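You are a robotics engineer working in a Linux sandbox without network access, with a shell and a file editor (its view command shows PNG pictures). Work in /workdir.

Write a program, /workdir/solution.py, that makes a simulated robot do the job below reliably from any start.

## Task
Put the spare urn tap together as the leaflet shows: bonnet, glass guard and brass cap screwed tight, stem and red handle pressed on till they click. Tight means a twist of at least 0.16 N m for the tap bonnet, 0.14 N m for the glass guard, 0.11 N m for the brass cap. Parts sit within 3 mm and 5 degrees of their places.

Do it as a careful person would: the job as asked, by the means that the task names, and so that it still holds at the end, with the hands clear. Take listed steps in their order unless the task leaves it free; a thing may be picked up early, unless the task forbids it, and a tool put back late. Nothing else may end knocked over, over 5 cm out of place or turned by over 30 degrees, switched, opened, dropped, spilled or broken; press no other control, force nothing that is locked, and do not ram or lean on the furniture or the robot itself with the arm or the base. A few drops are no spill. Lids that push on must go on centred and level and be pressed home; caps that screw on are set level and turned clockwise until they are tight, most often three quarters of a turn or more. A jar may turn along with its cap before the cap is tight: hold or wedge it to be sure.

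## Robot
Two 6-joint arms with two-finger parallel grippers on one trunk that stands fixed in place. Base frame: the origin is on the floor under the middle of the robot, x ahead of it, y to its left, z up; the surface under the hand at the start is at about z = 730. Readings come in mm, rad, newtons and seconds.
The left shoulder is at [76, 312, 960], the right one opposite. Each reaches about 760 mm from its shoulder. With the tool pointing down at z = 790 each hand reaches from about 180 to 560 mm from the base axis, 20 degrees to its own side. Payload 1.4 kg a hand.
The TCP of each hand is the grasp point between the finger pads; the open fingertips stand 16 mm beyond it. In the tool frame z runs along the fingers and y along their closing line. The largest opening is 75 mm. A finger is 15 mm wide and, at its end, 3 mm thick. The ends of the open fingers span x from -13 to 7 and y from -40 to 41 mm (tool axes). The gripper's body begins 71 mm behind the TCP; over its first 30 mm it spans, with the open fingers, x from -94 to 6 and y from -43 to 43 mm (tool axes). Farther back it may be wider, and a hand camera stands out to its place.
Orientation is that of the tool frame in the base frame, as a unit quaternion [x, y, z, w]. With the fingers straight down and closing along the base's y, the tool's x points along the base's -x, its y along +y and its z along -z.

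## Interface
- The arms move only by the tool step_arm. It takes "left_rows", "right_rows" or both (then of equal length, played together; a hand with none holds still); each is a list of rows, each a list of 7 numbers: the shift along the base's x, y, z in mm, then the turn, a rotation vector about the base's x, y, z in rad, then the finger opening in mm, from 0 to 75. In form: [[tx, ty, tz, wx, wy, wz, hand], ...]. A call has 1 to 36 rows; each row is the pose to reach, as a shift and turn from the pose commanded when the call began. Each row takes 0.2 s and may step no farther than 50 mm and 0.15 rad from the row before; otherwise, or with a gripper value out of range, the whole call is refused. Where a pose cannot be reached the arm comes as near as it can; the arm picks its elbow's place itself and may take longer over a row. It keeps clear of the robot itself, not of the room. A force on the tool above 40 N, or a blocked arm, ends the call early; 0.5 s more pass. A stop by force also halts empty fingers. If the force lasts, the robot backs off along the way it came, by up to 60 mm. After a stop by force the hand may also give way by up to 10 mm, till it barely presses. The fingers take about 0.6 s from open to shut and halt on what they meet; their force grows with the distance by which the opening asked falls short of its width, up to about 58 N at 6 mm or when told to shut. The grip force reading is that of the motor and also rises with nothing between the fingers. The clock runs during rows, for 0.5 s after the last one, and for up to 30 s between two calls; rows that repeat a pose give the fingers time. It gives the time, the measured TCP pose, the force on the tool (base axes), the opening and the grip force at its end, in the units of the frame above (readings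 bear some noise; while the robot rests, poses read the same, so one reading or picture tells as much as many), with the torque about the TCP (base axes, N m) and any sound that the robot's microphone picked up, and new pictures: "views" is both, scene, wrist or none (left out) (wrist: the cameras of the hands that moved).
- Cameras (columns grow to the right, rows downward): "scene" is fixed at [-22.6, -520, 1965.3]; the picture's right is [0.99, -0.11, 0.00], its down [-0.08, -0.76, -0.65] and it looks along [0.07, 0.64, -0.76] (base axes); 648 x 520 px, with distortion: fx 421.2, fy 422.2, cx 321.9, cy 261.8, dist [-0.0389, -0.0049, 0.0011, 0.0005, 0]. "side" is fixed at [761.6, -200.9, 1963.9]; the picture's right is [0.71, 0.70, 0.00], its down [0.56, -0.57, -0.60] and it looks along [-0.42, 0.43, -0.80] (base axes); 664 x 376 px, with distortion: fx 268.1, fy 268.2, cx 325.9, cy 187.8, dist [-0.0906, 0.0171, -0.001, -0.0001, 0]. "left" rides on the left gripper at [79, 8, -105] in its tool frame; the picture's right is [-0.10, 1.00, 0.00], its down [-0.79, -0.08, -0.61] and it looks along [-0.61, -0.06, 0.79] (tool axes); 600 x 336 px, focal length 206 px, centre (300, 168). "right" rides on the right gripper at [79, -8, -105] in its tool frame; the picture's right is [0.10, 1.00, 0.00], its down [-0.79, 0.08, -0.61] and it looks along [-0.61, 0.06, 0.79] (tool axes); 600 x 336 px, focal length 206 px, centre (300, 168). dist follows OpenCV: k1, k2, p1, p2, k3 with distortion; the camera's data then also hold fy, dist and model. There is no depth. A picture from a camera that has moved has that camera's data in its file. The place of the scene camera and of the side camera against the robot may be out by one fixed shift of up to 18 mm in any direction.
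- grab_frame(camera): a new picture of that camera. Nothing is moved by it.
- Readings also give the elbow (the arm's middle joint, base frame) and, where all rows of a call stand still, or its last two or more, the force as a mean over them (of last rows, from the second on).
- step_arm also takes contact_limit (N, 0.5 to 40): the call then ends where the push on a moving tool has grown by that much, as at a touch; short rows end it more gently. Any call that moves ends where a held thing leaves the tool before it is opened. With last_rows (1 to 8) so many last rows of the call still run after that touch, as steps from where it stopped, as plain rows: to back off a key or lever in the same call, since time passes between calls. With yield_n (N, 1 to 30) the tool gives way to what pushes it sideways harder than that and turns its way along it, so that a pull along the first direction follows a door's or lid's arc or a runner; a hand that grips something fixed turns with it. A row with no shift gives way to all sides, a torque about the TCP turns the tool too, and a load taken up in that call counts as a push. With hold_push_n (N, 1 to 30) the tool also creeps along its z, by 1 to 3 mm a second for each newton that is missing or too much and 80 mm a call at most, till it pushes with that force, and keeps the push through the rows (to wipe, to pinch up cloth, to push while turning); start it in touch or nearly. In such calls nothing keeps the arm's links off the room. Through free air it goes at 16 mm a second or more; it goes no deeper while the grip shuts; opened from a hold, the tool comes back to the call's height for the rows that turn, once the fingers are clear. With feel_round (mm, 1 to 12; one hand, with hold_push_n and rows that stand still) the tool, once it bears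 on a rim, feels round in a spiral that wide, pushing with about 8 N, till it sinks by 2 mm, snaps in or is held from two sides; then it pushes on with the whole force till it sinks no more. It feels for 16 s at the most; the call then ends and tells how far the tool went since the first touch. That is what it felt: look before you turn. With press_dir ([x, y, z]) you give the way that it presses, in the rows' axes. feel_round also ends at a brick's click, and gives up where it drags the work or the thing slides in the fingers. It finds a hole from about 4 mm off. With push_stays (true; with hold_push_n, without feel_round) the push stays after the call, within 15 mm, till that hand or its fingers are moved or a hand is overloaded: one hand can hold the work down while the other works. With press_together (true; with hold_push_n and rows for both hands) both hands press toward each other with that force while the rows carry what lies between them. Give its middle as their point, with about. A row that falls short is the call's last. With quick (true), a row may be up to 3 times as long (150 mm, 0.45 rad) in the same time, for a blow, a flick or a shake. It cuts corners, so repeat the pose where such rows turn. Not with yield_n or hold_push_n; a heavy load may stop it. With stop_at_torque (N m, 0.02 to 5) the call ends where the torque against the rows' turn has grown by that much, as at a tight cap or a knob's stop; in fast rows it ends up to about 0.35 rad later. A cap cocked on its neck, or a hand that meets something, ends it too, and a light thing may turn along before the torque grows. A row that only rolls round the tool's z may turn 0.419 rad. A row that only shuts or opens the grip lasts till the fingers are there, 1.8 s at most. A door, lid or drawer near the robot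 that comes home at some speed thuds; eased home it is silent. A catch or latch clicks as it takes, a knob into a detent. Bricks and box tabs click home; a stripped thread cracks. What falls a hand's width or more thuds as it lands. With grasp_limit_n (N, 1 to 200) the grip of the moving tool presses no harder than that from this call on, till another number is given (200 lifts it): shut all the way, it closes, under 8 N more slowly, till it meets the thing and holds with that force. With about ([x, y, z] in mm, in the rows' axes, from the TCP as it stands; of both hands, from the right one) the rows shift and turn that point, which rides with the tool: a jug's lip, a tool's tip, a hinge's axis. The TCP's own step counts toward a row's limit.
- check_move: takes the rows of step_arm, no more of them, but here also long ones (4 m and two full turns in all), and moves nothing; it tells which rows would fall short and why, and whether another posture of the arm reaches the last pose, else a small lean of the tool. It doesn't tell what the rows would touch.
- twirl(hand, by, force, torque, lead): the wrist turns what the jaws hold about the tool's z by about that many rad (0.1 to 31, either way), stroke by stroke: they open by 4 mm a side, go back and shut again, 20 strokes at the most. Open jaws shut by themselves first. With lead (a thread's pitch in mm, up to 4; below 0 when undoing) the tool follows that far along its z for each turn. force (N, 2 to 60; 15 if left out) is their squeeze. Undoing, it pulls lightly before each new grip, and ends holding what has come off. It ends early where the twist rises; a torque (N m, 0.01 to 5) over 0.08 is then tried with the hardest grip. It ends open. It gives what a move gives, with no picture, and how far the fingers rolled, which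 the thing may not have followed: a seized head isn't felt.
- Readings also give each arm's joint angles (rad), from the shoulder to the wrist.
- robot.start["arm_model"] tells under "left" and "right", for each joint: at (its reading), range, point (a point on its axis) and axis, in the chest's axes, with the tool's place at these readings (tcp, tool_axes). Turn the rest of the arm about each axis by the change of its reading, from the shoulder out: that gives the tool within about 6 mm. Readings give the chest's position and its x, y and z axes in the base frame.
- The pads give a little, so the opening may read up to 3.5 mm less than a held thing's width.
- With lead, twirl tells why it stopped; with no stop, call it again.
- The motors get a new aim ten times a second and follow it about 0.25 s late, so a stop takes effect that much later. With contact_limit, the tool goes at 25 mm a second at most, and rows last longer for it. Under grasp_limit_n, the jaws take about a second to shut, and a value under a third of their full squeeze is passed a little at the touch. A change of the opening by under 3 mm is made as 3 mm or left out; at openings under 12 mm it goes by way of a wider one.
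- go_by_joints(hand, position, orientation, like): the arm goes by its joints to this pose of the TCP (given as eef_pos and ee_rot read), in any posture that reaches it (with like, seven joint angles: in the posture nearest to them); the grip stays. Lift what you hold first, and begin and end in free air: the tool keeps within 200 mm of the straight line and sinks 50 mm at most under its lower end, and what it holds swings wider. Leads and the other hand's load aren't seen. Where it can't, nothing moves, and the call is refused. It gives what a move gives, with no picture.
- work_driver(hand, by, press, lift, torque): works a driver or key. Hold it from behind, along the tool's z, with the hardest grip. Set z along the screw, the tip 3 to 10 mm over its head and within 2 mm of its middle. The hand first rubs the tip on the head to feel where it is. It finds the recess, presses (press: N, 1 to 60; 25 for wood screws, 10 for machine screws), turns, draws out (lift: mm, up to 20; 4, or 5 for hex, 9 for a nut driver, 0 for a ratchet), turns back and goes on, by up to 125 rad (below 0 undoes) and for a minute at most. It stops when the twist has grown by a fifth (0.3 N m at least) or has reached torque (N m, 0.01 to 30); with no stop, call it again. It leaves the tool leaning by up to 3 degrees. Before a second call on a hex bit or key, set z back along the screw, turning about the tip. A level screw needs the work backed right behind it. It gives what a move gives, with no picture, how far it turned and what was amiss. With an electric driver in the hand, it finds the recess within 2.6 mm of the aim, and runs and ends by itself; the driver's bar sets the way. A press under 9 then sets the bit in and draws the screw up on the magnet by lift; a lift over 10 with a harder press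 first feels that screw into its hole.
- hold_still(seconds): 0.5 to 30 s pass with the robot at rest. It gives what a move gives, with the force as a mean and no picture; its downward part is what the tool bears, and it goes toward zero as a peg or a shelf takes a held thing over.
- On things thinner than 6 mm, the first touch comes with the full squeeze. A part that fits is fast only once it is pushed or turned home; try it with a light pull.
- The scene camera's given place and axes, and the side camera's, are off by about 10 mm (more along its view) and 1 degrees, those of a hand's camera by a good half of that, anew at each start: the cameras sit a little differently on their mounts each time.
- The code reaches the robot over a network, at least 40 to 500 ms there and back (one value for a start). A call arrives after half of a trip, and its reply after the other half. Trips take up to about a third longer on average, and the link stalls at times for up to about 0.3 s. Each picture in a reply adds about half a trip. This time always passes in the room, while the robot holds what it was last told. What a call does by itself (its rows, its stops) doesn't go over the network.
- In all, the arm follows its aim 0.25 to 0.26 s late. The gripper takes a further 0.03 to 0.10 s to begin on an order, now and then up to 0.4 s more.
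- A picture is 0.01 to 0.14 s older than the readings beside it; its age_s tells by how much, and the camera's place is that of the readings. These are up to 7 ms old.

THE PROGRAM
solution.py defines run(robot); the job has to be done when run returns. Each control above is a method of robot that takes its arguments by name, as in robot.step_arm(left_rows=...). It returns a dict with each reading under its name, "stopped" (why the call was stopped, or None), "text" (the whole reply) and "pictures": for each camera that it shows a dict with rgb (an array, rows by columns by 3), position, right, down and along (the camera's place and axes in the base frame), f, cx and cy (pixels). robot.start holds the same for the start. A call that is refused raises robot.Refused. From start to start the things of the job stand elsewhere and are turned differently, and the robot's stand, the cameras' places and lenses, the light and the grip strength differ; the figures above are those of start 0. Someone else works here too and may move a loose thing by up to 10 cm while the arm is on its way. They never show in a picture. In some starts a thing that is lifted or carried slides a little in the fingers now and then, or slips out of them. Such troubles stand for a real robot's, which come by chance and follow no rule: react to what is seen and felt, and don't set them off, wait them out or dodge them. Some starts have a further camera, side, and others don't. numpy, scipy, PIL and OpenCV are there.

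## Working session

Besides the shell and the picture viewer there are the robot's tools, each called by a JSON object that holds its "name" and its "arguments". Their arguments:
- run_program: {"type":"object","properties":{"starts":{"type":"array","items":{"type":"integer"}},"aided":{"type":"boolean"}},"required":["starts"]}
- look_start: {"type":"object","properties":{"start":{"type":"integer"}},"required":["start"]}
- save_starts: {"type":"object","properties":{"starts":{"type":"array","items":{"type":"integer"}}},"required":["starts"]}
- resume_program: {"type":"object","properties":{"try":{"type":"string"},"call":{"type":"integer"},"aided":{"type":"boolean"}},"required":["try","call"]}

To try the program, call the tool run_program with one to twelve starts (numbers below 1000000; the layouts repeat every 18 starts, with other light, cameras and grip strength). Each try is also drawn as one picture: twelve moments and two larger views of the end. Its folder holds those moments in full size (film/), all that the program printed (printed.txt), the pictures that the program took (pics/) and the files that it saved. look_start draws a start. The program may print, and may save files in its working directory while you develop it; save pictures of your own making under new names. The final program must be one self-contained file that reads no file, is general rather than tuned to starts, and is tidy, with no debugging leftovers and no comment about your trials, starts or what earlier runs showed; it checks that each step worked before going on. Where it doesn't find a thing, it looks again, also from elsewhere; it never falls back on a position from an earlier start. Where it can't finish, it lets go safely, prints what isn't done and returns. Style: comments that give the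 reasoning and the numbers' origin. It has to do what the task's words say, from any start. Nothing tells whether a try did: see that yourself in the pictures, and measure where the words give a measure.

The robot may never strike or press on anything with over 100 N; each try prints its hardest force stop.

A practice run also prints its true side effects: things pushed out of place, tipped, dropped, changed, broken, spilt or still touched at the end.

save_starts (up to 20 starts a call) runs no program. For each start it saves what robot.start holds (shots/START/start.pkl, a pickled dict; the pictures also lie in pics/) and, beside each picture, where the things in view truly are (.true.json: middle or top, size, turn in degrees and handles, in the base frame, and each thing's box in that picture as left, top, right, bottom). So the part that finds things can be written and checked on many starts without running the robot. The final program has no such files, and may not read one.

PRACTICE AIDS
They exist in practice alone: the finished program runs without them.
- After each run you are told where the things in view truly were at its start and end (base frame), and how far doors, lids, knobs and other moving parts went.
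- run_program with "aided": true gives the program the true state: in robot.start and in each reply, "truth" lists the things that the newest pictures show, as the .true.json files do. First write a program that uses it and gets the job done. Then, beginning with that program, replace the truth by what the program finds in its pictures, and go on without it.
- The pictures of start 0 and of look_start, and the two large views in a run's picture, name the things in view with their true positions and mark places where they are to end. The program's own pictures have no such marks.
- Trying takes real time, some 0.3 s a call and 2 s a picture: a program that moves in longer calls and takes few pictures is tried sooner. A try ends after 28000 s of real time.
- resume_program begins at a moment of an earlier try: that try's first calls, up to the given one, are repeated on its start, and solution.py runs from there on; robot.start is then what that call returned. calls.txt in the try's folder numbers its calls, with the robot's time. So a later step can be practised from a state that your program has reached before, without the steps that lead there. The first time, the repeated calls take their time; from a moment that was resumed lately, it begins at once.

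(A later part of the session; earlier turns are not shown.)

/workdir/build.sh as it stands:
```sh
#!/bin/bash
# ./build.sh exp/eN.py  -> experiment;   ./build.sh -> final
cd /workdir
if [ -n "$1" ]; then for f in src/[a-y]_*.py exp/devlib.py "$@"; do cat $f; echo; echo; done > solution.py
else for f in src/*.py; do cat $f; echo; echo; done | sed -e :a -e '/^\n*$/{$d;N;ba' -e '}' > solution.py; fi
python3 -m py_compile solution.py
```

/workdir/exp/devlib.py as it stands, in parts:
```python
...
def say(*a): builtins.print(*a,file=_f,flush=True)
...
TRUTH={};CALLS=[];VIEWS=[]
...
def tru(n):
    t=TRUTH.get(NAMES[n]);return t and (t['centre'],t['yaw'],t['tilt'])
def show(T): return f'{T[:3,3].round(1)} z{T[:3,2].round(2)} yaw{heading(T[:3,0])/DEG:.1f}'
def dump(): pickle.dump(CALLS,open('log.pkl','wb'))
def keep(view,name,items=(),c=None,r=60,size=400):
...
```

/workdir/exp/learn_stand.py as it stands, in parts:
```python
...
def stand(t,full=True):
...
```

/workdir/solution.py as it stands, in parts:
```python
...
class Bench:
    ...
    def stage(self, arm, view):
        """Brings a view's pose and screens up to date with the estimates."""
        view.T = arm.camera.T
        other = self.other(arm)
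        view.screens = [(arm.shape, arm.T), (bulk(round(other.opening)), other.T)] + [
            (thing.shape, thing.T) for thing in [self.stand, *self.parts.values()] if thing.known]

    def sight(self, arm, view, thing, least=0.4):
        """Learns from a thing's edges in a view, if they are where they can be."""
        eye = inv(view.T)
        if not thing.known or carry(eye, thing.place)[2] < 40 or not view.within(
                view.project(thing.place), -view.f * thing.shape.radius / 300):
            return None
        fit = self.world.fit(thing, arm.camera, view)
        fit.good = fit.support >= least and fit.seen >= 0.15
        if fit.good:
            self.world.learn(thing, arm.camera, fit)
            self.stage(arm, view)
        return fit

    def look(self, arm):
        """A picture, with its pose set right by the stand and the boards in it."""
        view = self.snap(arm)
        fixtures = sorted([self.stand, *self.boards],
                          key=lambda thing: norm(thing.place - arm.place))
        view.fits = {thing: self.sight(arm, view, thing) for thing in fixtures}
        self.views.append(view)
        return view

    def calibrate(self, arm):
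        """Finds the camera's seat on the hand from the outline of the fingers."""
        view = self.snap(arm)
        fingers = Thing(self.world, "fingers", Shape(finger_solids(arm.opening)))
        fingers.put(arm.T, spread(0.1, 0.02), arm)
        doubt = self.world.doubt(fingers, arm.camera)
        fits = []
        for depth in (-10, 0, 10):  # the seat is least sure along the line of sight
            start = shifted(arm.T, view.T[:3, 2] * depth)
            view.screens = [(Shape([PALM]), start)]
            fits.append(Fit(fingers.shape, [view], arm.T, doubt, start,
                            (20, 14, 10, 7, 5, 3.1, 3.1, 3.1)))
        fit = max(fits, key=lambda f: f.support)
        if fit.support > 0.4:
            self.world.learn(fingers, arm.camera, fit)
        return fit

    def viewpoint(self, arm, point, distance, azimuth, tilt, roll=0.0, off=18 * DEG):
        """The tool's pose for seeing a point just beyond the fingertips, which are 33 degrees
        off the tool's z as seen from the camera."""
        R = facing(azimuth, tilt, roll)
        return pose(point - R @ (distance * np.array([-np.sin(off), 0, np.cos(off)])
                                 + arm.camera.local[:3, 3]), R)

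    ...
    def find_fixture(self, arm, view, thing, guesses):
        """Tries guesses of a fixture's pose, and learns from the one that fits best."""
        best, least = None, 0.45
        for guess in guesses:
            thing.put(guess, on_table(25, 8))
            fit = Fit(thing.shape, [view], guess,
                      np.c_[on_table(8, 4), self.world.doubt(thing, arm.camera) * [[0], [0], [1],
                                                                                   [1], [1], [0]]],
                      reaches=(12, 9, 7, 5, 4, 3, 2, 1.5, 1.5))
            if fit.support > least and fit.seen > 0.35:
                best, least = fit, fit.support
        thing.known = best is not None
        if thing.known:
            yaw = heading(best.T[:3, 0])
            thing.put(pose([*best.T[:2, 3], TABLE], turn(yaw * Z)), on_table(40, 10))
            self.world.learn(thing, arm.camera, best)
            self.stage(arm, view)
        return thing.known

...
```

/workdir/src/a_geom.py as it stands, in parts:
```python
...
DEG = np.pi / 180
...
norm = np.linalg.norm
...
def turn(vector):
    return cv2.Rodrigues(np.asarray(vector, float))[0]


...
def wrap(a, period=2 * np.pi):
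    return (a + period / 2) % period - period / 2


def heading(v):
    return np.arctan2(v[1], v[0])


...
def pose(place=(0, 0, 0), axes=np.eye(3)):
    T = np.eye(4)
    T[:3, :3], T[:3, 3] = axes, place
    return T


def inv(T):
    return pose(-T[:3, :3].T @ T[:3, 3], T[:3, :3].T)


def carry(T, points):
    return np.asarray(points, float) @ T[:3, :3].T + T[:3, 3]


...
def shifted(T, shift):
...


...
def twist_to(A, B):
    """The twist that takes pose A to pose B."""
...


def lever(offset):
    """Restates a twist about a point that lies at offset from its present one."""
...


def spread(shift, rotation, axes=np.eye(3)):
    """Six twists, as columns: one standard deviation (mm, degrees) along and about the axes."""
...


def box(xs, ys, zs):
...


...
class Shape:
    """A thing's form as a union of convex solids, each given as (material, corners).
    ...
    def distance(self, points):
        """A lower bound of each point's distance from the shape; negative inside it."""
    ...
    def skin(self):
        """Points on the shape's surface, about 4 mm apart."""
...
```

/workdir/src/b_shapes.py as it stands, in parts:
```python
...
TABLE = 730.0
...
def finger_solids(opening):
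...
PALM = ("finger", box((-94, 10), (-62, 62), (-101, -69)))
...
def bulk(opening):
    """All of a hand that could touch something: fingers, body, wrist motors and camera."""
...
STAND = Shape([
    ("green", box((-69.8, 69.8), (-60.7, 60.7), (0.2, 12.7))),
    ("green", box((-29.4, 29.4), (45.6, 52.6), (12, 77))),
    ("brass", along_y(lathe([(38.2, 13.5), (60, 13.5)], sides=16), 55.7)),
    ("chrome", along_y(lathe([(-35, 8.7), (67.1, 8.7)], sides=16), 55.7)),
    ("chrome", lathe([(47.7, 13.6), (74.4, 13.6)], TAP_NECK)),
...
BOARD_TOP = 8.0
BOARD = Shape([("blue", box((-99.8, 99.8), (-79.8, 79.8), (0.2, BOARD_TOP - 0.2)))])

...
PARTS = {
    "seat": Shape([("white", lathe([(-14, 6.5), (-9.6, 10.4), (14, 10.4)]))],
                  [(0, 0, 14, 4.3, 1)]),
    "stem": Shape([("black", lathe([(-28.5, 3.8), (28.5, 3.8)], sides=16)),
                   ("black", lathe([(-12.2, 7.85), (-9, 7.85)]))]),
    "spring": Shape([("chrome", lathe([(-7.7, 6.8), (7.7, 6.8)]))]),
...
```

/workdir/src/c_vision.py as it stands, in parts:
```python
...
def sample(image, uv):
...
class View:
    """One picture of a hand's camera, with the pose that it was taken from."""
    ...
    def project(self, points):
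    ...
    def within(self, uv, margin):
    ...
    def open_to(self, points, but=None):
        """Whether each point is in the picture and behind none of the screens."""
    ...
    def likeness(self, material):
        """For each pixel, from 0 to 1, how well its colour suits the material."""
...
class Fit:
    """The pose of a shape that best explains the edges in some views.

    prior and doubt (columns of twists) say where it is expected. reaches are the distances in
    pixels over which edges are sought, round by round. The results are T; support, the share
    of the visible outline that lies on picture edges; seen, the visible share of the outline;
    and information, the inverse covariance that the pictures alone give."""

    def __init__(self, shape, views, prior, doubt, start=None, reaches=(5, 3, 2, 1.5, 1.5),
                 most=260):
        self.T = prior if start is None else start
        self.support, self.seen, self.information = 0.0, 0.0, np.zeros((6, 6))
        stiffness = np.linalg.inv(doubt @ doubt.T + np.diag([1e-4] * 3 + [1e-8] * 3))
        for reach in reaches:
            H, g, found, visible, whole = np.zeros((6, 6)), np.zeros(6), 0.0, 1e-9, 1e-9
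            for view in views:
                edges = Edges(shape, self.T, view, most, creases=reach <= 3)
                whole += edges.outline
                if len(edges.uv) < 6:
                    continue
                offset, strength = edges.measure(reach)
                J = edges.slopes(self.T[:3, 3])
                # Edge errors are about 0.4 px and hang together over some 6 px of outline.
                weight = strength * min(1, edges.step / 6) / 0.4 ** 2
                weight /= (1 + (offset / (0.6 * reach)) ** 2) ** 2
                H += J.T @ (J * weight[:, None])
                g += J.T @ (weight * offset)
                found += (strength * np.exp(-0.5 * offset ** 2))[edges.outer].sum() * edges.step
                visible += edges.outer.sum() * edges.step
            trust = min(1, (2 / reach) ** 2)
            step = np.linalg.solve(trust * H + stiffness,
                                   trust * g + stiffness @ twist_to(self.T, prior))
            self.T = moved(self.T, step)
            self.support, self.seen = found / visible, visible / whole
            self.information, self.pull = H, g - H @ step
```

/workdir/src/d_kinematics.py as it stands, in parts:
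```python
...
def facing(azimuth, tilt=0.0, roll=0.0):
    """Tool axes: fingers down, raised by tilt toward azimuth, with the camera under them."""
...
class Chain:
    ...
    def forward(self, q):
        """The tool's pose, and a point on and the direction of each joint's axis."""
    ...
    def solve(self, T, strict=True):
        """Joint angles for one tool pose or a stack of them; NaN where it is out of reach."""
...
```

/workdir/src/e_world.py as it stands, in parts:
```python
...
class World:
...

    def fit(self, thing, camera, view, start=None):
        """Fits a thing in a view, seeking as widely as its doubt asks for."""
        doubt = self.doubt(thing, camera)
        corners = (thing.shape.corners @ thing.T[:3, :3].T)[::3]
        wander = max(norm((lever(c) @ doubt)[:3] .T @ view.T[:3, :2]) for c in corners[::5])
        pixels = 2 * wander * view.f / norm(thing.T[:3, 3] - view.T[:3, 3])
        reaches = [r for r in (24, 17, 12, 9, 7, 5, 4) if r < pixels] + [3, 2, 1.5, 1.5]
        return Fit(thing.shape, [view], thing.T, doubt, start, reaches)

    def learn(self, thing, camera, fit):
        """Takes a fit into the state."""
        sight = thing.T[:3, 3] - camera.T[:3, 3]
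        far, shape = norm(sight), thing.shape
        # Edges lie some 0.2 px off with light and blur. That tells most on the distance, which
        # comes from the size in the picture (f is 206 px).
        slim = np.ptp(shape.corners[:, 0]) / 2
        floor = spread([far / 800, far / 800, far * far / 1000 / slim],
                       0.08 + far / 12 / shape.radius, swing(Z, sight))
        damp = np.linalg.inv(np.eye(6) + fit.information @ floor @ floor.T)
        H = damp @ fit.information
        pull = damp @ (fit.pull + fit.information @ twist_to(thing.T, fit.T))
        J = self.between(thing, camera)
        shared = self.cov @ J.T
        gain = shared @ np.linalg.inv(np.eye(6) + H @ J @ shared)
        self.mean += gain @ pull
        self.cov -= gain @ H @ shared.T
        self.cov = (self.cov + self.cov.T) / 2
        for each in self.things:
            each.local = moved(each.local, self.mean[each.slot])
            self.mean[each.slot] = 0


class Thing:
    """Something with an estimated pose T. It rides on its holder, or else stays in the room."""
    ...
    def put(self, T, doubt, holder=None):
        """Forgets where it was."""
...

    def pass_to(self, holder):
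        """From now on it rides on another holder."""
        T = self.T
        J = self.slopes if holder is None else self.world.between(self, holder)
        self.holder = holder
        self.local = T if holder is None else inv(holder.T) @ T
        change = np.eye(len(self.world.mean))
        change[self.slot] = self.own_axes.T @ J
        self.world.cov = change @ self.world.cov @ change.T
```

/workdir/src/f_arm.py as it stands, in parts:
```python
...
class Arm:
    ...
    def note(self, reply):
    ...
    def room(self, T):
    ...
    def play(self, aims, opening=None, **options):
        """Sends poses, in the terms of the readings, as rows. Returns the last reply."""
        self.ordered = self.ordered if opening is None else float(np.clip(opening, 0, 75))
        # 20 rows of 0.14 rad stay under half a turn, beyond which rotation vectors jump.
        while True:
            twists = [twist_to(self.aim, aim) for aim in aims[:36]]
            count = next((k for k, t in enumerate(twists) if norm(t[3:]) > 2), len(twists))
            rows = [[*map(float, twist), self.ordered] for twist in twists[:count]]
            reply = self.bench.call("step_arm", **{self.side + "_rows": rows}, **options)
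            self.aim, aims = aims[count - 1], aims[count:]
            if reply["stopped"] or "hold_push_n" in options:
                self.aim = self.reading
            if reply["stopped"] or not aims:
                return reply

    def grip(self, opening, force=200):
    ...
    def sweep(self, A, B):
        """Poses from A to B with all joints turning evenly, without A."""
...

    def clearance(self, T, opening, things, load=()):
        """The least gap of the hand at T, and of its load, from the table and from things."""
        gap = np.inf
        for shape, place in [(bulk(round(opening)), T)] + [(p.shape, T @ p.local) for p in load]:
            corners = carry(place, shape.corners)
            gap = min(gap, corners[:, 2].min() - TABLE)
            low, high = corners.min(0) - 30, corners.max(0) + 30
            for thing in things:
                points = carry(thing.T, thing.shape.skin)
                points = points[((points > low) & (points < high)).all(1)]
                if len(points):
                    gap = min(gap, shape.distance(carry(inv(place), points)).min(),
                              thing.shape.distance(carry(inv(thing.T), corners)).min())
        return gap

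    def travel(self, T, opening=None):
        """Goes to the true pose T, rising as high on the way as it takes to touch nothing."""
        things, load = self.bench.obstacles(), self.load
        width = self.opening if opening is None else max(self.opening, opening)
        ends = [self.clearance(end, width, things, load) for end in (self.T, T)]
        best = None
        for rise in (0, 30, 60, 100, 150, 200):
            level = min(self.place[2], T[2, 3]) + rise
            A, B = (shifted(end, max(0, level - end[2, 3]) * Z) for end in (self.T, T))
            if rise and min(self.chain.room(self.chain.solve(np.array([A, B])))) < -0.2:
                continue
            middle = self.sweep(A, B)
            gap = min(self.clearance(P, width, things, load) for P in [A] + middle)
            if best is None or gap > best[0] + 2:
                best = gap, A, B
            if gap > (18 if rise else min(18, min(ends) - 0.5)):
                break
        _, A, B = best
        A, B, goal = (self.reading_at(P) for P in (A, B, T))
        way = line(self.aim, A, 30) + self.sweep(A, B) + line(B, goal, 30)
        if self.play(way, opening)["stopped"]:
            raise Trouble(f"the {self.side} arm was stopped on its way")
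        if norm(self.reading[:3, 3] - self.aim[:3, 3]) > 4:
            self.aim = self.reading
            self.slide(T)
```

```bash
cd /workdir
python3 - <<'E'
s=open('src/e_world.py').read()
s=s[:s.index("    def pass_to")]+'''    def mark(self, other):
        """Stays where another thing is now, and shares its doubt."""
        J, cov = other.slopes, self.world.cov
        self.local, rows = other.T, J @ cov
        cov[self.slot], cov[:, self.slot] = rows, rows.T
        cov[self.slot, self.slot] = rows @ J.T
'''
s=s.replace('''        corners = (thing.shape.corners @ thing.T[:3, :3].T)[::3]
        wander = max(norm((lever(c) @ doubt)[:3] .T @ view.T[:3, :2]) for c in corners[::5])
        pixels = 2 * wander * view.f / norm(thing.T[:3, 3] - view.T[:3, 3])
''','''        wander = np.hypot(norm(doubt[:3].T @ view.T[:3, :2], 2),
                          norm(doubt[3:], 2) * thing.shape.radius)
        pixels = 2.5 * wander * view.f / norm(thing.place - view.T[:3, 3])
''')
s=s.replace("def fit(self, thing, camera, view, start=None):","def fit(self, thing, view, start=None):").replace("doubt = self.doubt(thing, camera)\n        wander","doubt = self.doubt(thing, view.camera)\n        wander")
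s=s.replace("def learn(self, thing, camera, fit):","def learn(self, thing, camera, fit):")
open('src/e_world.py','w').write(s)

s=open('src/f_arm.py').read()
s=s.replace('''            if reply["stopped"] or "hold_push_n" in options:
                self.aim = self.reading
            if reply["stopped"] or not aims:
                return reply
''','''            reply["short"] = self.side + " hand out of reach" in reply["text"]
            if reply["stopped"] or reply["short"] or "hold_push_n" in options:
                self.aim = self.reading  # the robot has taken back the rest of the order
                return reply
            if not aims:
                return reply
''')
s=s.replace('''    def clearance(self, T, opening, things, load=()):''','''    def body(self, T):
        """Balls (x, y, z, radius) that cover the hand and the forearm."""
        joints = self.chain.forward(self.chain.solve(T, strict=False))[1]
        hand = [(-4, 0, 0, 30), (-25, 0, -40, 52), (-44, 0, -85, 62), (-44, 0, -150, 45),
                (75, 0, -110, 34), (30, 0, -110, 25)]
        return np.vstack([np.c_[carry(T, np.array(hand)[:, :3]), np.array(hand)[:, 3]],
                          np.c_[np.linspace(joints[2], joints[3], 5), [48] * 5]])

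    def apart(self, T, bodies):
        """The least gap between this arm at T and the balls of the other."""
        mine = self.body(T)
        return (norm(mine[:, None, :3] - bodies[:, :3], axis=2) - mine[:, 3:] - bodies[:, 3]).min()

    def clearance(self, T, opening, things, load=()):''')
s=s.replace('''        things, load = self.bench.obstacles(), self.load
''','''        things, load, other = self.bench.obstacles(), self.load, self.bench.other(self)
        bodies = other.body(other.T)
''').replace("gap = min(self.clearance(P, width, things, load) for P in [A] + middle)","""gap = min(min(self.clearance(P, width, things, load), self.apart(P, bodies) + 5)
                      for P in [A] + middle)""")
open('src/f_arm.py','w').write(s)
E
cat > src/g_bench.py <<'E'
# ----------------------------------------------------------------------------------------------
# The bench: looking, and finding things
# ----------------------------------------------------------------------------------------------
def on_table(shift, rotation):
    """The doubt of a thing that can only slide and turn on the table."""
    return spread([shift, shift, 0.2], np.array([0.02, 0.02, rotation]))


def spots(views, material, size, level, count, middle, extent):
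    """The poses at which a patch of this colour and size, at this height, suits the views."""
    cell = np.clip(min(size) / 6, 2, 4)
    xs, ys = (np.arange(-e, e, cell) + m for m, e in zip(middle, extent))
    grid = np.stack([*np.meshgrid(xs, ys), np.full((len(ys), len(xs)), level)], -1)
    votes, weights = 0, 1e-3
    for view in views:
        coarse = view.open_to(grid[::2, ::2].reshape(-1, 3), STAND).reshape(len(ys[::2]), -1)
        weight = np.kron(coarse, np.ones((2, 2)))[:len(ys), :len(xs)] * (
            200 / norm(grid - view.T[:3, 3], axis=2)) ** 2
        votes = votes + weight * (sample(view.likeness(material), view.project(grid)) - 0.3)
        weights = weights + weight
    half = int(np.hypot(*size) / 2 / cell) + 5
    u, v = np.meshgrid(*[np.arange(-half, half + 1) * cell] * 2)
    yaws = np.arange(0, 180, 180 if size[0] == size[1] else 7.5) * DEG
    scores = []
    for yaw in yaws:
        beyond = np.maximum(abs(u * np.cos(yaw) + v * np.sin(yaw)) - size[0] / 2,
                            abs(v * np.cos(yaw) - u * np.sin(yaw)) - size[1] / 2)
        inside, rim = beyond <= 0, (beyond > 2) & (beyond < 10)
        scores.append(cv2.filter2D(votes / weights, -1, inside / inside.sum() - rim / rim.sum() / 2,
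                                   borderType=cv2.BORDER_CONSTANT))
    scores, found = np.array(scores), []
    while len(found) < count and scores.max() > 0.1:
        k, row, column = np.unravel_index(scores.argmax(), scores.shape)
        found.append(pose(grid[row, column], turn(yaws[k] * Z)))
        scores[:, norm(grid - grid[row, column], axis=2) < max(0.6 * size[0], 15)] = 0
    return found


class Bench:
    AREA = (500, 0), (260, 520)  # middle and half size of the part of the table that is searched

    def __init__(self, robot):
        self.robot, self.world = robot, World()
        self.stand = Thing(self.world, "stand", STAND)
        self.boards = [Thing(self.world, "board", shape) for shape in BOARDS]
        self.parts = {name: Thing(self.world, name, shape) for name, shape in PARTS.items()}
        self.arms = [Arm(self, side) for side in ("left", "right")]
        self.views = []

    def call(self, control, **arguments):
        reply = getattr(self.robot, control)(**arguments)
        for arm in self.arms:
            arm.note(reply)
        return reply

    def other(self, arm):
        return self.arms[arm is self.arms[0]]

    def obstacles(self, *but):
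        return [thing for thing in [self.stand, *self.boards, *self.parts.values()]
                if thing.known and not isinstance(thing.holder, Arm) and thing not in but]

    def snap(self, arm):
        """A new picture. The filter goes on improving the poses of the last sixteen."""
        view = View(self.robot.grab_frame(camera=arm.side)["pictures"][arm.side], arm.camera.T)
        view.camera = self.views.pop(0).camera if len(self.views) == 16 else Thing(
            self.world, "view", None)
        view.camera.mark(arm.camera)
        other = self.other(arm)
        view.hands = [(arm.shape, inv(arm.camera.local)),
                      (bulk(round(other.opening)), inv(view.T) @ other.T)]
        self.views.append(view)
        return self.stage(view)

    def stage(self, view):
        """Brings a view's pose and screens up to date with the estimates."""
        view.T = view.camera.T
        view.screens = [(shape, view.T @ T) for shape, T in view.hands] + [
            (thing.shape, thing.T) for thing in [self.stand, *self.boards, *self.parts.values()]
            if thing.known]
        return view

    def sight(self, view, thing, least=0.4):
        """Learns from a thing's edges in a view, if they are where they can be."""
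        depth = carry(inv(self.stage(view).T), thing.place)[2]
        if not thing.known or depth < 40 or not view.within(
                view.project(thing.place), -view.f * thing.shape.radius / depth / 2):
            return Fit(thing.shape, [], thing.T, np.eye(6), reaches=())
        fit = self.world.fit(thing, view)
        fit.good = fit.support >= least and fit.seen >= 0.15
        if fit.good:
            self.world.learn(thing, view.camera, fit)
        return fit

    def look(self, arm):
        """A picture, with its pose set right by the stand and the boards in it."""
        view = self.snap(arm)
        fixtures = sorted([self.stand, *self.boards],
                          key=lambda thing: norm(thing.place - arm.place))
        view.fits = {thing: self.sight(view, thing) for thing in fixtures}
        return self.stage(view)

    def calibrate(self, arm):
        """Finds the camera's seat on the hand from the outline of the fingers."""
        view = self.snap(arm)
        self.views.pop()
        fingers = Thing(self.world, "fingers", Shape(finger_solids(arm.opening)))
        fingers.put(arm.T, spread(0.1, 0.02), arm)
        doubt = self.world.doubt(fingers, arm.camera)
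        fits = []
        for depth in (-10, 0, 10):  # the seat is least sure along the line of sight
            start = shifted(arm.T, view.T[:3, 2] * depth)
            view.screens = [(Shape([PALM]), start)]
            fits.append(Fit(fingers.shape, [view], arm.T, doubt, start,
                            (20, 14, 10, 7, 5, 3.1, 3.1, 3.1)))
        fit = max(fits, key=lambda f: f.support)
        if fit.support > 0.4:
            self.world.learn(fingers, arm.camera, fit)
        return fit

    def viewpoint(self, arm, point, distance, azimuth, tilt, roll=0.0, off=18 * DEG, aside=0.0):
        """The tool's pose for seeing a point just beyond the fingertips, which are 33 degrees
        off the tool's z as seen from the camera."""
        R = facing(azimuth, tilt, roll)
        sight = turn(-off * Y) @ [0, np.sin(aside), np.cos(aside)]
        return pose(point - R @ (distance * sight + arm.camera.local[:3, 3]), R)

    def find_fixture(self, view, thing, guesses):
        """Tries guesses of a fixture's pose, and learns from the one that fits best."""
        best, least = None, 0.45
        for guess in guesses:
            thing.put(pose([*guess[:2, 3], TABLE], guess[:3, :3]), on_table(0, 0))
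            lean = self.world.doubt(thing, view.camera) * np.c_[[0, 0, 1, 1, 1, 0]]
            fit = Fit(thing.shape, [view], thing.T, np.c_[on_table(8, 4), lean],
                      reaches=(12, 9, 7, 5, 4, 3, 2, 1.5, 1.5))
            if fit.support > least and fit.seen > 0.35:
                best, least = fit, fit.support
        thing.known = best is not None
        if thing.known:
            thing.put(pose([*best.T[:2, 3], TABLE], turn(heading(best.T[:3, 0]) * Z)),
                      on_table(40, 10))
            self.world.learn(thing, view.camera, best)
        self.stage(view)
        return thing.known

    def find_stand(self, view):
        guesses = [T @ pose(axes=turn(k * np.pi / 2 * Z)) for k in range(4)
                   for T in spots([view], "green", (140, 122), TABLE + 13, 1, *self.AREA)]
        return self.find_fixture(view, self.stand, guesses)

    def find_board(self, view, sign):
        """Finds the board on one side of the robot."""
        guesses = [pose(T[:3, 3], turn(wrap(heading(T[:3, 0]), np.pi) * Z))
                   for T in spots([view], "blue", (200, 160), TABLE + BOARD_TOP, 2, *self.AREA)
                   if T[1, 3] * sign > 0]
        return self.find_fixture(view, self.boards[sign < 0], guesses)

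    def ground(self, point):
        """The height of what a part at this point would rest on."""
        for fixture in [self.stand, *self.boards]:
            corners = fixture.shape.solids[0][1]
            if fixture.known and (abs(carry(inv(fixture.T), point)) < corners.max(0))[:2].all():
                return TABLE + corners[:, 2].max() + 0.2
        return TABLE

    def guesses(self, part, views, middle, extent, count):
        """Poses in which a part may stand or lie, going by the colours in some views."""
        shape, material = part.shape, part.shape.materials[0]
        length, width = np.ptp(shape.corners[:, 2]), np.ptp(shape.corners[:, 0])
        slim = 2 * np.median(norm(shape.skin[:, :2], axis=1))
        squat = length < 2.2 * width
        ways = []
        for T in spots(views, material, (slim, slim) if squat else (length, slim),
                       TABLE + 6 + width / 2, count, middle, extent):
            lying = [turn(a * Z) for a in np.arange(0, 360, 30) * DEG] if squat else [
                T[:3, :3], T[:3, :3] @ turn(np.pi * Z)]
            # The handle lies on its wide face, across which its x runs.
            ways += [(T, R @ turn(np.pi / 2 * Y) @ turn(np.pi / 2 * Z), width) for R in lying]
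        for T in spots(views, material, (slim, slim), TABLE + 6 + length / 2,
                       count if squat else 2, middle, extent):
            leans = [turn(20 * DEG * turn(a * Z) @ X) for a in np.arange(0, 360, 90) * DEG]
            ways += [(T, R, length) for R in [np.eye(3), turn(np.pi * X)] + leans * squat]
        poses = [pose([*T[:2, 3], self.ground(T[:3, 3]) + tall / 2], R) for T, R, tall in ways]
        return [T for T in poses if all(
            thing.shape.distance(carry(inv(thing.T), T[None, :3, 3]))[0] > 0
            for thing in self.obstacles(part))]

    def search(self, part, views, middle=AREA[0], extent=AREA[1], count=3):
        """Fits of a loose part in some views, best first."""
        part.known, was_known = False, part.known
        for view in views:
            self.stage(view)
        fits = []
        for guess in self.guesses(part, views, middle, extent, count):
            near = sorted((view for view in views if view.open_to(guess[None, :3, 3])[0]),
                          key=lambda view: norm(view.T[:3, 3] - guess[:3, 3]))[:3]
            doubt = spread(4, 12)
            fit = Fit(part.shape, near[:2], guess, doubt, reaches=(6, 4, 3), most=70)
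            fit.again = near, guess, doubt
            fits.append(fit)
        fits.sort(key=lambda fit: -fit.support)
        fits = [Fit(part.shape, *fit.again, fit.T, (4, 3, 2, 2, 1.5, 1.5), 150) for fit in fits[:8]]
        part.known = was_known
        return sorted((fit for fit in fits if fit.seen > 0.4), key=lambda fit: -fit.support)
E
python3 - <<'E'
s=open('/workdir/src/b_shapes.py').read()
s=s.replace('''BOARD = Shape([("blue", box((-99.8, 99.8), (-79.8, 79.8), (0.2, BOARD_TOP - 0.2)))])''','''BOARD = ("blue", box((-99.8, 99.8), (-79.8, 79.8), (0.2, BOARD_TOP - 0.2)))
BOARDS = [Shape([BOARD]), Shape([BOARD])]''')
open('/workdir/src/b_shapes.py','w').write(s)
s=open('/workdir/src/c_vision.py').read()
s=s.replace("self.support, self.seen, self.information = 0.0, 0.0, np.zeros((6, 6))","self.support, self.seen, self.good = 0.0, 0.0, False")
open('/workdir/src/c_vision.py','w').write(s)
E
cat >> exp/devlib.py <<'E'
ALL=[]
_snap=Bench.snap
def _s(self,arm):
    v=_snap(self,arm);v.pic=self.robot.last['pictures'][arm.side];v.n=self.robot.n;v.truth=dict(TRUTH);v.side=arm.side;ALL.append(v);return v
Bench.snap=_s
def dumpviews(b,name='views.pkl',views=None):
    out=[]
    for v in views or ALL:
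        if v in b.views: b.stage(v)
        out.append(dict(pic=v.pic,T=v.T,n=v.n,truth=v.truth,side=v.side,hands=[(s.solids,T) for s,T in v.hands],tag=getattr(v,'tag','')))
    pickle.dump(dict(views=out,stand=b.stand.T,boards=[t.T for t in b.boards]),open(name,'wb'))
E
cat > exp/survey0.py <<'E'
def survey(b,pics=False):
    for a in b.arms:
        H=pose([270,a.sign*380,930],facing(0))
        a.play(a.sweep(a.aim,H))
        f=b.calibrate(a);say('cal',f.support,a.camera.local[:3,3])
        a.grip(20);f=b.calibrate(a);say('cal',f.support,a.camera.local[:3,3])
    for a in b.arms:
        s=a.sign;bd=b.boards[s<0]
        for k in range(7):
            B,S=bd.place,b.stand.place
            pt,d,az,t=[((540,s*110,TABLE),400,-s*15,15),(B+[50,s*50,0],240,s*15,15),(B+[-50,s*50,0],240,s*10,-5),(B+[-50,-s*50,0],240,-s*10,-5),(B+[50,-s*50,0],240,-s*10,15),(S+[0,0,20],300,-s*35,15),(S+[0,0,40],240,-s*50,40)][k]
            T=b.viewpoint(a,np.array(pt),d,az*DEG,t*DEG)
            while a.room(T)<0.1: t+=5;T=b.viewpoint(a,np.array(pt),d,az*DEG,t*DEG)
            a.travel(T,75);v=b.look(a)
            if not bd.known: say('board',b.find_board(v,s))
            if not b.stand.known: say('stand',b.find_stand(v))
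            say(a.side,k,'room',a.room(T).round(2),[(t.name,round(float(f.support),2),round(float(f.seen),2)) for t,f in v.fits.items()],show(b.stand.T),tru('stand'),twist_to(a.reading,a.T)*[1,1,1,57,57,57])
            if pics: keep(v,f'{a.side}{k}',[(t.shape,t.T) for t in [b.stand,*b.boards] if t.known])
        a.travel(pose([270,a.sign*380,930],facing(0)))
E
cat > exp/e4.py <<'E'
def main(robot):
    b=Bench(robot);survey(b);dumpviews(b,views=b.views);CALLS.clear()
E
./build.sh exp/survey0.py exp/e4.py
```

```text
(no output)
```

{"name": "run_program", "arguments": {"starts": [1,2,3,5,6,8,10,11,13,14,15,16], "aided": true}}

```text
start 1: the program ran to its end; ended at 47 s after 41 calls; force stops 0; side effects: none; picture: runs/007_start1/film.png
truly, at the start (base frame, mm): tap service stand middle [549.0, 43.0, 776.0], turned 113.0 degrees; silicone seat middle [588.0, 267.0, 752.0], turned 163.0 degrees; tap spring middle [477.0, 262.0, 746.0], turned 90.0 degrees; rubber bush middle [527.0, -218.0, 745.0], turned -21.0 degrees; sight glass tube middle [473.0, -240.0, 783.0], turned -90.0 degrees; tap stem middle [517.0, 362.0, 737.0], turned -117.0 degrees; tap bonnet middle [524.0, 176.0, 758.0], turned -34.0 degrees; red tap handle middle [548.0, 324.0, 745.0], turned 126.0 degrees; glass guard middle [508.0, -108.0, 749.0], turned 34.0 degrees; brass cap middle [422.0, -157.0, 746.0], turned 53.0 degrees; second tap parts board middle [518.0, -200.0, 744.0], turned -90.0 degrees; first tap parts board middle [525.0, 254.0, 740.0], turned -92.0 degrees
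truly, at the end (base frame, mm): tap service stand middle [549.0, 43.0, 776.0], turned 113.0 degrees; silicone seat middle [588.0, 267.0, 752.0], turned 163.0 degrees; tap spring middle [477.0, 262.0, 746.0], turned 90.0 degrees; rubber bush middle [527.0, -218.0, 745.0], turned -21.0 degrees; sight glass tube middle [473.0, -240.0, 783.0], turned -90.0 degrees; tap stem middle [517.0, 362.0, 737.0], turned -117.0 degrees; tap bonnet middle [524.0, 176.0, 758.0], turned -34.0 degrees; red tap handle middle [548.0, 324.0, 745.0], turned 126.0 degrees; glass guard middle [508.0, -108.0, 749.0], turned 34.0 degrees; brass cap middle [422.0, -157.0, 746.0], turned 53.0 degrees; first tap parts board middle [525.0, 254.0, 740.0], turned -92.0 degrees; second tap parts board middle [518.0, -200.0, 744.0], turned -90.0 degrees

start 2: the program ran to its end; ended at 59 s after 40 calls; force stops 0; side effects: none; picture: runs/007_start2/film.png
truly, at the start (base frame, mm): tap service stand middle [511.0, -40.0, 776.0], turned -180.0 degrees; silicone seat middle [648.0, 185.0, 740.0], turned -92.0 degrees; tap spring middle [439.0, 235.0, 746.0], turned -30.0 degrees; rubber bush middle [586.0, -255.0, 745.0], turned 91.0 degrees; sight glass tube middle [473.0, -290.0, 783.0], turned -90.0 degrees; tap stem middle [623.0, 232.0, 741.0], turned -56.0 degrees; tap bonnet middle [545.0, 146.0, 758.0], turned 8.0 degrees; red tap handle middle [411.0, 126.0, 743.0], turned -122.0 degrees; glass guard middle [512.0, -340.0, 748.0], turned -77.0 degrees; brass cap middle [620.0, -181.0, 744.0], turned 165.0 degrees; first tap parts board middle [518.0, 200.0, 740.0], turned -90.0 degrees; second tap parts board middle [518.0, -250.0, 744.0], turned -90.0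 degrees
truly, at the end (base frame, mm): tap service stand middle [511.0, -40.0, 776.0], turned -180.0 degrees; silicone seat middle [648.0, 185.0, 740.0], turned -92.0 degrees; tap spring middle [439.0, 235.0, 746.0], turned -30.0 degrees; rubber bush middle [586.0, -255.0, 745.0], turned 91.0 degrees; sight glass tube middle [473.0, -290.0, 783.0], turned -90.0 degrees; tap stem middle [623.0, 232.0, 741.0], turned -56.0 degrees; tap bonnet middle [545.0, 146.0, 758.0], turned 8.0 degrees; red tap handle middle [411.0, 126.0, 743.0], turned -122.0 degrees; glass guard middle [512.0, -340.0, 748.0], turned -77.0 degrees; brass cap middle [620.0, -181.0, 744.0], turned 165.0 degrees; second tap parts board middle [518.0, -250.0, 744.0], turned -90.0 degrees; first tap parts board middle [518.0, 200.0, 740.0], turned -90.0 degrees

start 3: the program ran to its end; ended at 46 s after 38 calls; force stops 0; side effects: none; picture: runs/007_start3/film.png
truly, at the start (base frame, mm): tap service stand middle [511.0, 105.0, 776.0], turned 24.0 degrees; silicone seat middle [559.0, 245.0, 752.0], turned -73.0 degrees; rubber bush middle [523.0, -130.0, 745.0], turned -70.0 degrees; sight glass tube middle [523.0, -190.0, 783.0], turned -90.0 degrees; tap stem middle [532.0, 347.0, 745.0], turned -157.0 degrees; tap bonnet middle [661.0, 279.0, 758.0], turned 31.0 degrees; red tap handle middle [481.0, 352.0, 745.0], turned 123.0 degrees; glass guard middle [666.0, -88.0, 750.0], turned 154.0 degrees; brass cap middle [616.0, -196.0, 746.0], turned -145.0 degrees; first tap parts board middle [568.0, 300.0, 740.0], turned -90.0 degrees
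truly, at the end (base frame, mm): tap service stand middle [511.0, 105.0, 776.0], turned 24.0 degrees; silicone seat middle [559.0, 245.0, 752.0], turned -73.0 degrees; tap spring middle [581.0, 342.0, 746.0], turned 141.0 degrees; rubber bush middle [523.0, -130.0, 745.0], turned -70.0 degrees; sight glass tube middle [523.0, -190.0, 783.0], turned -90.0 degrees; tap stem middle [532.0, 347.0, 745.0], turned -157.0 degrees; tap bonnet middle [661.0, 279.0, 758.0], turned 31.0 degrees; red tap handle middle [481.0, 352.0, 745.0], turned 123.0 degrees; glass guard middle [666.0, -88.0, 750.0], turned 154.0 degrees; brass cap middle [616.0, -196.0, 746.0], turned -145.0 degrees; first tap parts board middle [568.0, 300.0, 740.0], turned -90.0 degrees; second tap parts board middle [568.0, -150.0, 744.0], turned -90.0 degrees

start 5: the program ran to its end; ended at 49 s after 38 calls; force stops 0; side effects: none; picture: runs/007_start5/film.png
truly, at the start (base frame, mm): tap service stand middle [514.0, 127.0, 776.0], turned 130.0 degrees; silicone seat middle [510.0, 397.0, 752.0], turned -143.0 degrees; tap spring middle [470.0, 439.0, 738.0], turned 168.0 degrees; rubber bush middle [542.0, -144.0, 745.0], turned 34.0 degrees; sight glass tube middle [478.0, -137.0, 783.0], turned -89.0 degrees; tap stem middle [491.0, 269.0, 745.0], turned 25.0 degrees; tap bonnet middle [411.0, 389.0, 755.0], turned -126.0 degrees; red tap handle middle [571.0, 348.0, 745.0], turned -91.0 degrees; glass guard middle [438.0, -127.0, 750.0], turned -32.0 degrees; brass cap middle [454.0, -52.0, 746.0], turned -99.0 degrees; first tap parts board middle [521.0, 337.0, 740.0], turned -91.0 degrees; second tap parts board middle [522.0, -96.0, 744.0], turned -89.0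 degrees
truly, at the end (base frame, mm): tap service stand middle [514.0, 127.0, 776.0], turned 130.0 degrees; silicone seat middle [510.0, 397.0, 752.0], turned -143.0 degrees; tap spring middle [470.0, 439.0, 738.0], turned 168.0 degrees; rubber bush middle [542.0, -144.0, 745.0], turned 34.0 degrees; sight glass tube middle [478.0, -137.0, 783.0], turned -89.0 degrees; tap stem middle [491.0, 269.0, 745.0], turned 25.0 degrees; tap bonnet middle [411.0, 389.0, 755.0], turned -126.0 degrees; red tap handle middle [571.0, 348.0, 745.0], turned -91.0 degrees; glass guard middle [438.0, -127.0, 750.0], turned -32.0 degrees; brass cap middle [454.0, -52.0, 746.0], turned -99.0 degrees; first tap parts board middle [521.0, 337.0, 740.0], turned -91.0 degrees; second tap parts board middle [522.0, -96.0, 744.0], turned -89.0 degrees

start 6: the program ran to its end; ended at 57 s after 38 calls; force stops 0; side effects: none; picture: runs/007_start6/film.png
truly, at the start (base frame, mm): tap service stand middle [532.0, -25.0, 776.0], turned -97.0 degrees; silicone seat middle [532.0, 202.0, 752.0], turned -59.0 degrees; tap spring middle [537.0, 254.0, 746.0], turned -88.0 degrees; rubber bush middle [553.0, -258.0, 745.0], turned -14.0 degrees; sight glass tube middle [523.0, -290.0, 783.0], turned -90.0 degrees; tap stem middle [604.0, 274.0, 745.0], turned 21.0 degrees; tap bonnet middle [632.0, 209.0, 758.0], turned 90.0 degrees; red tap handle middle [576.0, 168.0, 745.0], turned -29.0 degrees; glass guard middle [554.0, -205.0, 752.0], turned -54.0 degrees; brass cap middle [476.0, -313.0, 746.0], turned -73.0 degrees
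truly, at the end (base frame, mm): tap service stand middle [532.0, -25.0, 776.0], turned -97.0 degrees; silicone seat middle [532.0, 202.0, 752.0], turned -59.0 degrees; tap spring middle [537.0, 254.0, 746.0], turned -88.0 degrees; rubber bush middle [553.0, -258.0, 745.0], turned -14.0 degrees; sight glass tube middle [523.0, -290.0, 783.0], turned -90.0 degrees; tap stem middle [604.0, 274.0, 745.0], turned 21.0 degrees; tap bonnet middle [632.0, 209.0, 758.0], turned 90.0 degrees; red tap handle middle [576.0, 168.0, 745.0], turned -29.0 degrees; glass guard middle [554.0, -205.0, 752.0], turned -54.0 degrees; brass cap middle [476.0, -313.0, 746.0], turned -73.0 degrees; second tap parts board middle [568.0, -250.0, 744.0], turned -90.0 degrees; first tap parts board middle [570.0, 206.0, 740.0], turned -89.0 degrees

start 8: the program ran to its end; ended at 54 s after 38 calls; force stops 0; side effects: none; picture: runs/007_start8/film.png
truly, at the start (base frame, mm): tap service stand middle [516.0, 39.0, 776.0], turned -2.0 degrees; silicone seat middle [491.0, 360.0, 741.0], turned -179.0 degrees; tap spring middle [427.0, 298.0, 746.0], turned 77.0 degrees; rubber bush middle [473.0, -137.0, 745.0], turned 77.0 degrees; sight glass tube middle [473.0, -240.0, 783.0], turned -90.0 degrees; tap stem middle [411.0, 328.0, 737.0], turned -45.0 degrees; tap bonnet middle [577.0, 327.0, 758.0], turned 84.0 degrees; red tap handle middle [481.0, 256.0, 745.0], turned 38.0 degrees; glass guard middle [607.0, -267.0, 751.0], turned -42.0 degrees; brass cap middle [561.0, -191.0, 746.0], turned -78.0 degrees; second tap parts board middle [518.0, -200.0, 744.0], turned -90.0 degrees; first tap parts board middle [518.0, 250.0, 740.0], turned -90.0 degrees
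truly, at the end (base frame, mm): tap service stand middle [516.0, 39.0, 776.0], turned -2.0 degrees; silicone seat middle [491.0, 360.0, 741.0], turned -179.0 degrees; rubber bush middle [473.0, -137.0, 745.0], turned 77.0 degrees; sight glass tube middle [473.0, -240.0, 783.0], turned -90.0 degrees; tap stem middle [411.0, 328.0, 737.0], turned -45.0 degrees; tap bonnet middle [577.0, 327.0, 758.0], turned 84.0 degrees; red tap handle middle [481.0, 256.0, 745.0], turned 38.0 degrees; glass guard middle [607.0, -267.0, 751.0], turned -42.0 degrees; brass cap middle [561.0, -191.0, 746.0], turned -78.0 degrees; first tap parts board middle [518.0, 250.0, 740.0], turned -90.0 degrees; second tap parts board middle [518.0, -200.0, 744.0], turned -90.0 degrees

start 10: the program ran to its end; ended at 48 s after 42 calls; force stops 0; side effects: none; picture: runs/007_start10/film.png
truly, at the start (base frame, mm): tap service stand middle [537.0, 27.0, 776.0], turned 32.0 degrees; silicone seat middle [500.0, 183.0, 752.0], turned -45.0 degrees; tap spring middle [574.0, 300.0, 746.0], turned 26.0 degrees; rubber bush middle [543.0, -289.0, 741.0], turned 6.0 degrees; sight glass tube middle [529.0, -240.0, 783.0], turned -90.0 degrees; tap stem middle [672.0, 289.0, 743.0], turned -15.0 degrees; tap bonnet middle [635.0, 246.0, 758.0], turned -180.0 degrees; red tap handle middle [549.0, 187.0, 745.0], turned 30.0 degrees; glass guard middle [533.0, -172.0, 752.0], turned -27.0 degrees; brass cap middle [487.0, -271.0, 746.0], turned 154.0 degrees; first tap parts board middle [568.0, 250.0, 740.0], turned -90.0 degrees
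truly, at the end (base frame, mm): tap service stand middle [537.0, 27.0, 776.0], turned 32.0 degrees; silicone seat middle [500.0, 183.0, 752.0], turned -45.0 degrees; tap spring middle [574.0, 300.0, 746.0], turned 26.0 degrees; rubber bush middle [543.0, -289.0, 741.0], turned 6.0 degrees; sight glass tube middle [529.0, -240.0, 783.0], turned -90.0 degrees; tap stem middle [672.0, 289.0, 743.0], turned -15.0 degrees; tap bonnet middle [635.0, 246.0, 758.0], turned -180.0 degrees; red tap handle middle [549.0, 187.0, 745.0], turned 30.0 degrees; glass guard middle [533.0, -172.0, 752.0], turned -27.0 degrees; brass cap middle [487.0, -271.0, 746.0], turned 154.0 degrees; first tap parts board middle [568.0, 250.0, 740.0], turned -90.0 degrees; second tap parts board middle [574.0, -200.0, 744.0], turned -90.0 degrees

start 11: the program ran to its end; ended at 52 s after 38 calls; force stops 0; side effects: none; picture: runs/007_start11/film.png
truly, at the start (base frame, mm): tap service stand middle [566.0, -42.0, 776.0], turned -32.0 degrees; silicone seat middle [591.0, 271.0, 752.0], turned -75.0 degrees; tap spring middle [493.0, 259.0, 746.0], turned -91.0 degrees; rubber bush middle [543.0, -316.0, 745.0], turned -84.0 degrees; sight glass tube middle [476.0, -297.0, 783.0], turned -85.0 degrees; tap stem middle [544.0, 237.0, 745.0], turned -67.0 degrees; tap bonnet middle [515.0, 127.0, 758.0], turned -104.0 degrees; red tap handle middle [585.0, 222.0, 745.0], turned 128.0 degrees; glass guard middle [610.0, -272.0, 752.0], turned 79.0 degrees; brass cap middle [544.0, -232.0, 746.0], turned -121.0 degrees; first tap parts board middle [512.0, 201.0, 740.0], turned -87.0 degrees; second tap parts board middle [517.0, -253.0, 744.0], turned -85.0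 degrees
truly, at the end (base frame, mm): tap service stand middle [566.0, -42.0, 776.0], turned -32.0 degrees; silicone seat middle [591.0, 271.0, 752.0], turned -75.0 degrees; tap spring middle [493.0, 259.0, 746.0], turned -91.0 degrees; rubber bush middle [543.0, -316.0, 745.0], turned -84.0 degrees; sight glass tube middle [476.0, -297.0, 783.0], turned -85.0 degrees; tap stem middle [544.0, 237.0, 745.0], turned -67.0 degrees; tap bonnet middle [515.0, 127.0, 758.0], turned -104.0 degrees; red tap handle middle [585.0, 222.0, 745.0], turned 128.0 degrees; glass guard middle [610.0, -272.0, 752.0], turned 79.0 degrees; brass cap middle [544.0, -232.0, 746.0], turned -121.0 degrees; second tap parts board middle [517.0, -253.0, 744.0], turned -85.0 degrees; first tap parts board middle [512.0, 201.0, 740.0], turned -87.0 degrees

start 13: the program ran to its end; ended at 48 s after 43 calls; force stops 0; side effects: none; picture: runs/007_start13/film.png
truly, at the start (base frame, mm): tap service stand middle [479.0, 35.0, 776.0], turned -157.0 degrees; silicone seat middle [512.0, 179.0, 752.0], turned 92.0 degrees; tap spring middle [476.0, 340.0, 738.0], turned 171.0 degrees; rubber bush middle [518.0, -292.0, 740.0], turned -180.0 degrees; sight glass tube middle [473.0, -240.0, 783.0], turned -90.0 degrees; tap stem middle [486.0, 281.0, 745.0], turned -98.0 degrees; tap bonnet middle [629.0, 242.0, 755.0], turned -139.0 degrees; red tap handle middle [550.0, 246.0, 745.0], turned -49.0 degrees; glass guard middle [599.0, -396.0, 744.0], turned -78.0 degrees; brass cap middle [579.0, -160.0, 746.0], turned 83.0 degrees; second tap parts board middle [518.0, -200.0, 744.0], turned -90.0 degrees; first tap parts board middle [518.0, 250.0, 740.0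], turned -90.0 degrees
truly, at the end (base frame, mm): tap service stand middle [479.0, 35.0, 776.0], turned -157.0 degrees; silicone seat middle [512.0, 179.0, 752.0], turned 92.0 degrees; tap spring middle [476.0, 340.0, 738.0], turned 171.0 degrees; rubber bush middle [518.0, -292.0, 740.0], turned -180.0 degrees; sight glass tube middle [473.0, -240.0, 783.0], turned -90.0 degrees; tap stem middle [486.0, 281.0, 745.0], turned -98.0 degrees; tap bonnet middle [629.0, 242.0, 755.0], turned -139.0 degrees; red tap handle middle [550.0, 246.0, 745.0], turned -49.0 degrees; glass guard middle [599.0, -396.0, 744.0], turned -78.0 degrees; brass cap middle [579.0, -160.0, 746.0], turned 83.0 degrees; first tap parts board middle [518.0, 250.0, 740.0], turned -90.0 degrees; second tap parts board middle [518.0, -200.0, 744.0], turned -90.0 degrees

start 14: the program ran to its end; ended at 46 s after 38 calls; force stops 0; side effects: none; picture: runs/007_start14/film.png
truly, at the start (base frame, mm): tap service stand middle [535.0, -2.0, 776.0], turned -146.0 degrees; silicone seat middle [464.0, 353.0, 740.0], turned -3.0 degrees; tap spring middle [488.0, 290.0, 746.0], turned -155.0 degrees; rubber bush middle [526.0, -210.0, 745.0], turned 88.0 degrees; sight glass tube middle [473.0, -240.0, 783.0], turned -90.0 degrees; tap stem middle [528.0, 312.0, 745.0], turned 64.0 degrees; tap bonnet middle [631.0, 309.0, 755.0], turned -102.0 degrees; red tap handle middle [525.0, 207.0, 745.0], turned -87.0 degrees; glass guard middle [520.0, -269.0, 750.0], turned -162.0 degrees; brass cap middle [410.0, -135.0, 744.0], turned 101.0 degrees; first tap parts board middle [518.0, 250.0, 740.0], turned -90.0 degrees
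truly, at the end (base frame, mm): tap service stand middle [535.0, -2.0, 776.0], turned -146.0 degrees; silicone seat middle [464.0, 353.0, 740.0], turned -3.0 degrees; tap spring middle [488.0, 290.0, 746.0], turned -155.0 degrees; rubber bush middle [526.0, -210.0, 745.0], turned 88.0 degrees; sight glass tube middle [473.0, -240.0, 783.0], turned -90.0 degrees; tap stem middle [528.0, 312.0, 745.0], turned 64.0 degrees; tap bonnet middle [631.0, 309.0, 755.0], turned -102.0 degrees; red tap handle middle [525.0, 207.0, 745.0], turned -87.0 degrees; glass guard middle [520.0, -269.0, 750.0], turned -162.0 degrees; brass cap middle [410.0, -135.0, 744.0], turned 101.0 degrees; first tap parts board middle [518.0, 250.0, 740.0], turned -90.0 degrees; second tap parts board middle [518.0, -200.0, 744.0], turned -90.0 degrees

start 15: the program ran to its end; ended at 48 s after 45 calls; force stops 0; side effects: none; picture: runs/007_start15/film.png
truly, at the start (base frame, mm): tap service stand middle [541.0, -78.0, 776.0], turned -125.0 degrees; silicone seat middle [398.0, 196.0, 741.0], turned 90.0 degrees; tap spring middle [481.0, 190.0, 746.0], turned -62.0 degrees; rubber bush middle [576.0, -278.0, 745.0], turned 107.0 degrees; sight glass tube middle [473.0, -340.0, 783.0], turned -90.0 degrees; tap stem middle [483.0, 267.0, 737.0], turned -128.0 degrees; tap bonnet middle [624.0, 234.0, 754.0], turned -31.0 degrees; red tap handle middle [527.0, 226.0, 744.0], turned 122.0 degrees; glass guard middle [515.0, -367.0, 752.0], turned 10.0 degrees; brass cap middle [514.0, -226.0, 746.0], turned -90.0 degrees; second tap parts board middle [518.0, -300.0, 744.0], turned -90.0 degrees; first tap parts board middle [518.0, 150.0, 740.0], turned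 -90.0 degrees
truly, at the end (base frame, mm): tap service stand middle [541.0, -78.0, 776.0], turned -125.0 degrees; silicone seat middle [398.0, 196.0, 741.0], turned 90.0 degrees; tap spring middle [481.0, 190.0, 746.0], turned -62.0 degrees; rubber bush middle [576.0, -278.0, 745.0], turned 107.0 degrees; sight glass tube middle [473.0, -340.0, 783.0], turned -90.0 degrees; tap stem middle [483.0, 267.0, 737.0], turned -128.0 degrees; tap bonnet middle [624.0, 234.0, 754.0], turned -31.0 degrees; red tap handle middle [527.0, 226.0, 744.0], turned 122.0 degrees; glass guard middle [515.0, -367.0, 752.0], turned 10.0 degrees; brass cap middle [514.0, -226.0, 746.0], turned -90.0 degrees; second tap parts board middle [518.0, -300.0, 744.0], turned -90.0 degrees; first tap parts board middle [518.0, 150.0, 740.0], turned -90.0 degrees

start 16: the program ran to its end; ended at 45 s after 38 calls; force stops 0; side effects: none; picture: runs/007_start16/film.png
truly, at the start (base frame, mm): tap service stand middle [514.0, 47.0, 776.0], turned -119.0 degrees; silicone seat middle [520.0, 179.0, 752.0], turned 172.0 degrees; tap spring middle [548.0, 263.0, 746.0], turned -58.0 degrees; rubber bush middle [487.0, -175.0, 745.0], turned 92.0 degrees; sight glass tube middle [473.0, -240.0, 783.0], turned -90.0 degrees; tap stem middle [436.0, 208.0, 745.0], turned -81.0 degrees; tap bonnet middle [603.0, 213.0, 758.0], turned 12.0 degrees; red tap handle middle [530.0, 299.0, 745.0], turned 127.0 degrees; glass guard middle [607.0, -195.0, 751.0], turned -94.0 degrees; brass cap middle [422.0, -280.0, 743.0], turned 34.0 degrees; first tap parts board middle [518.0, 250.0, 740.0], turned -90.0 degrees; second tap parts board middle [518.0, -200.0, 744.0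], turned -90.0 degrees
truly, at the end (base frame, mm): tap service stand middle [514.0, 47.0, 776.0], turned -119.0 degrees; silicone seat middle [520.0, 179.0, 752.0], turned 172.0 degrees; tap spring middle [548.0, 263.0, 746.0], turned -58.0 degrees; rubber bush middle [487.0, -175.0, 745.0], turned 92.0 degrees; sight glass tube middle [473.0, -240.0, 783.0], turned -90.0 degrees; tap stem middle [436.0, 208.0, 745.0], turned -81.0 degrees; tap bonnet middle [603.0, 213.0, 758.0], turned 12.0 degrees; red tap handle middle [530.0, 299.0, 745.0], turned 127.0 degrees; glass guard middle [607.0, -195.0, 751.0], turned -94.0 degrees; brass cap middle [422.0, -280.0, 743.0], turned 34.0 degrees; first tap parts board middle [518.0, 250.0, 740.0], turned -90.0 degrees; second tap parts board middle [518.0, -200.0, 744.0], turned -90.0 degrees
```

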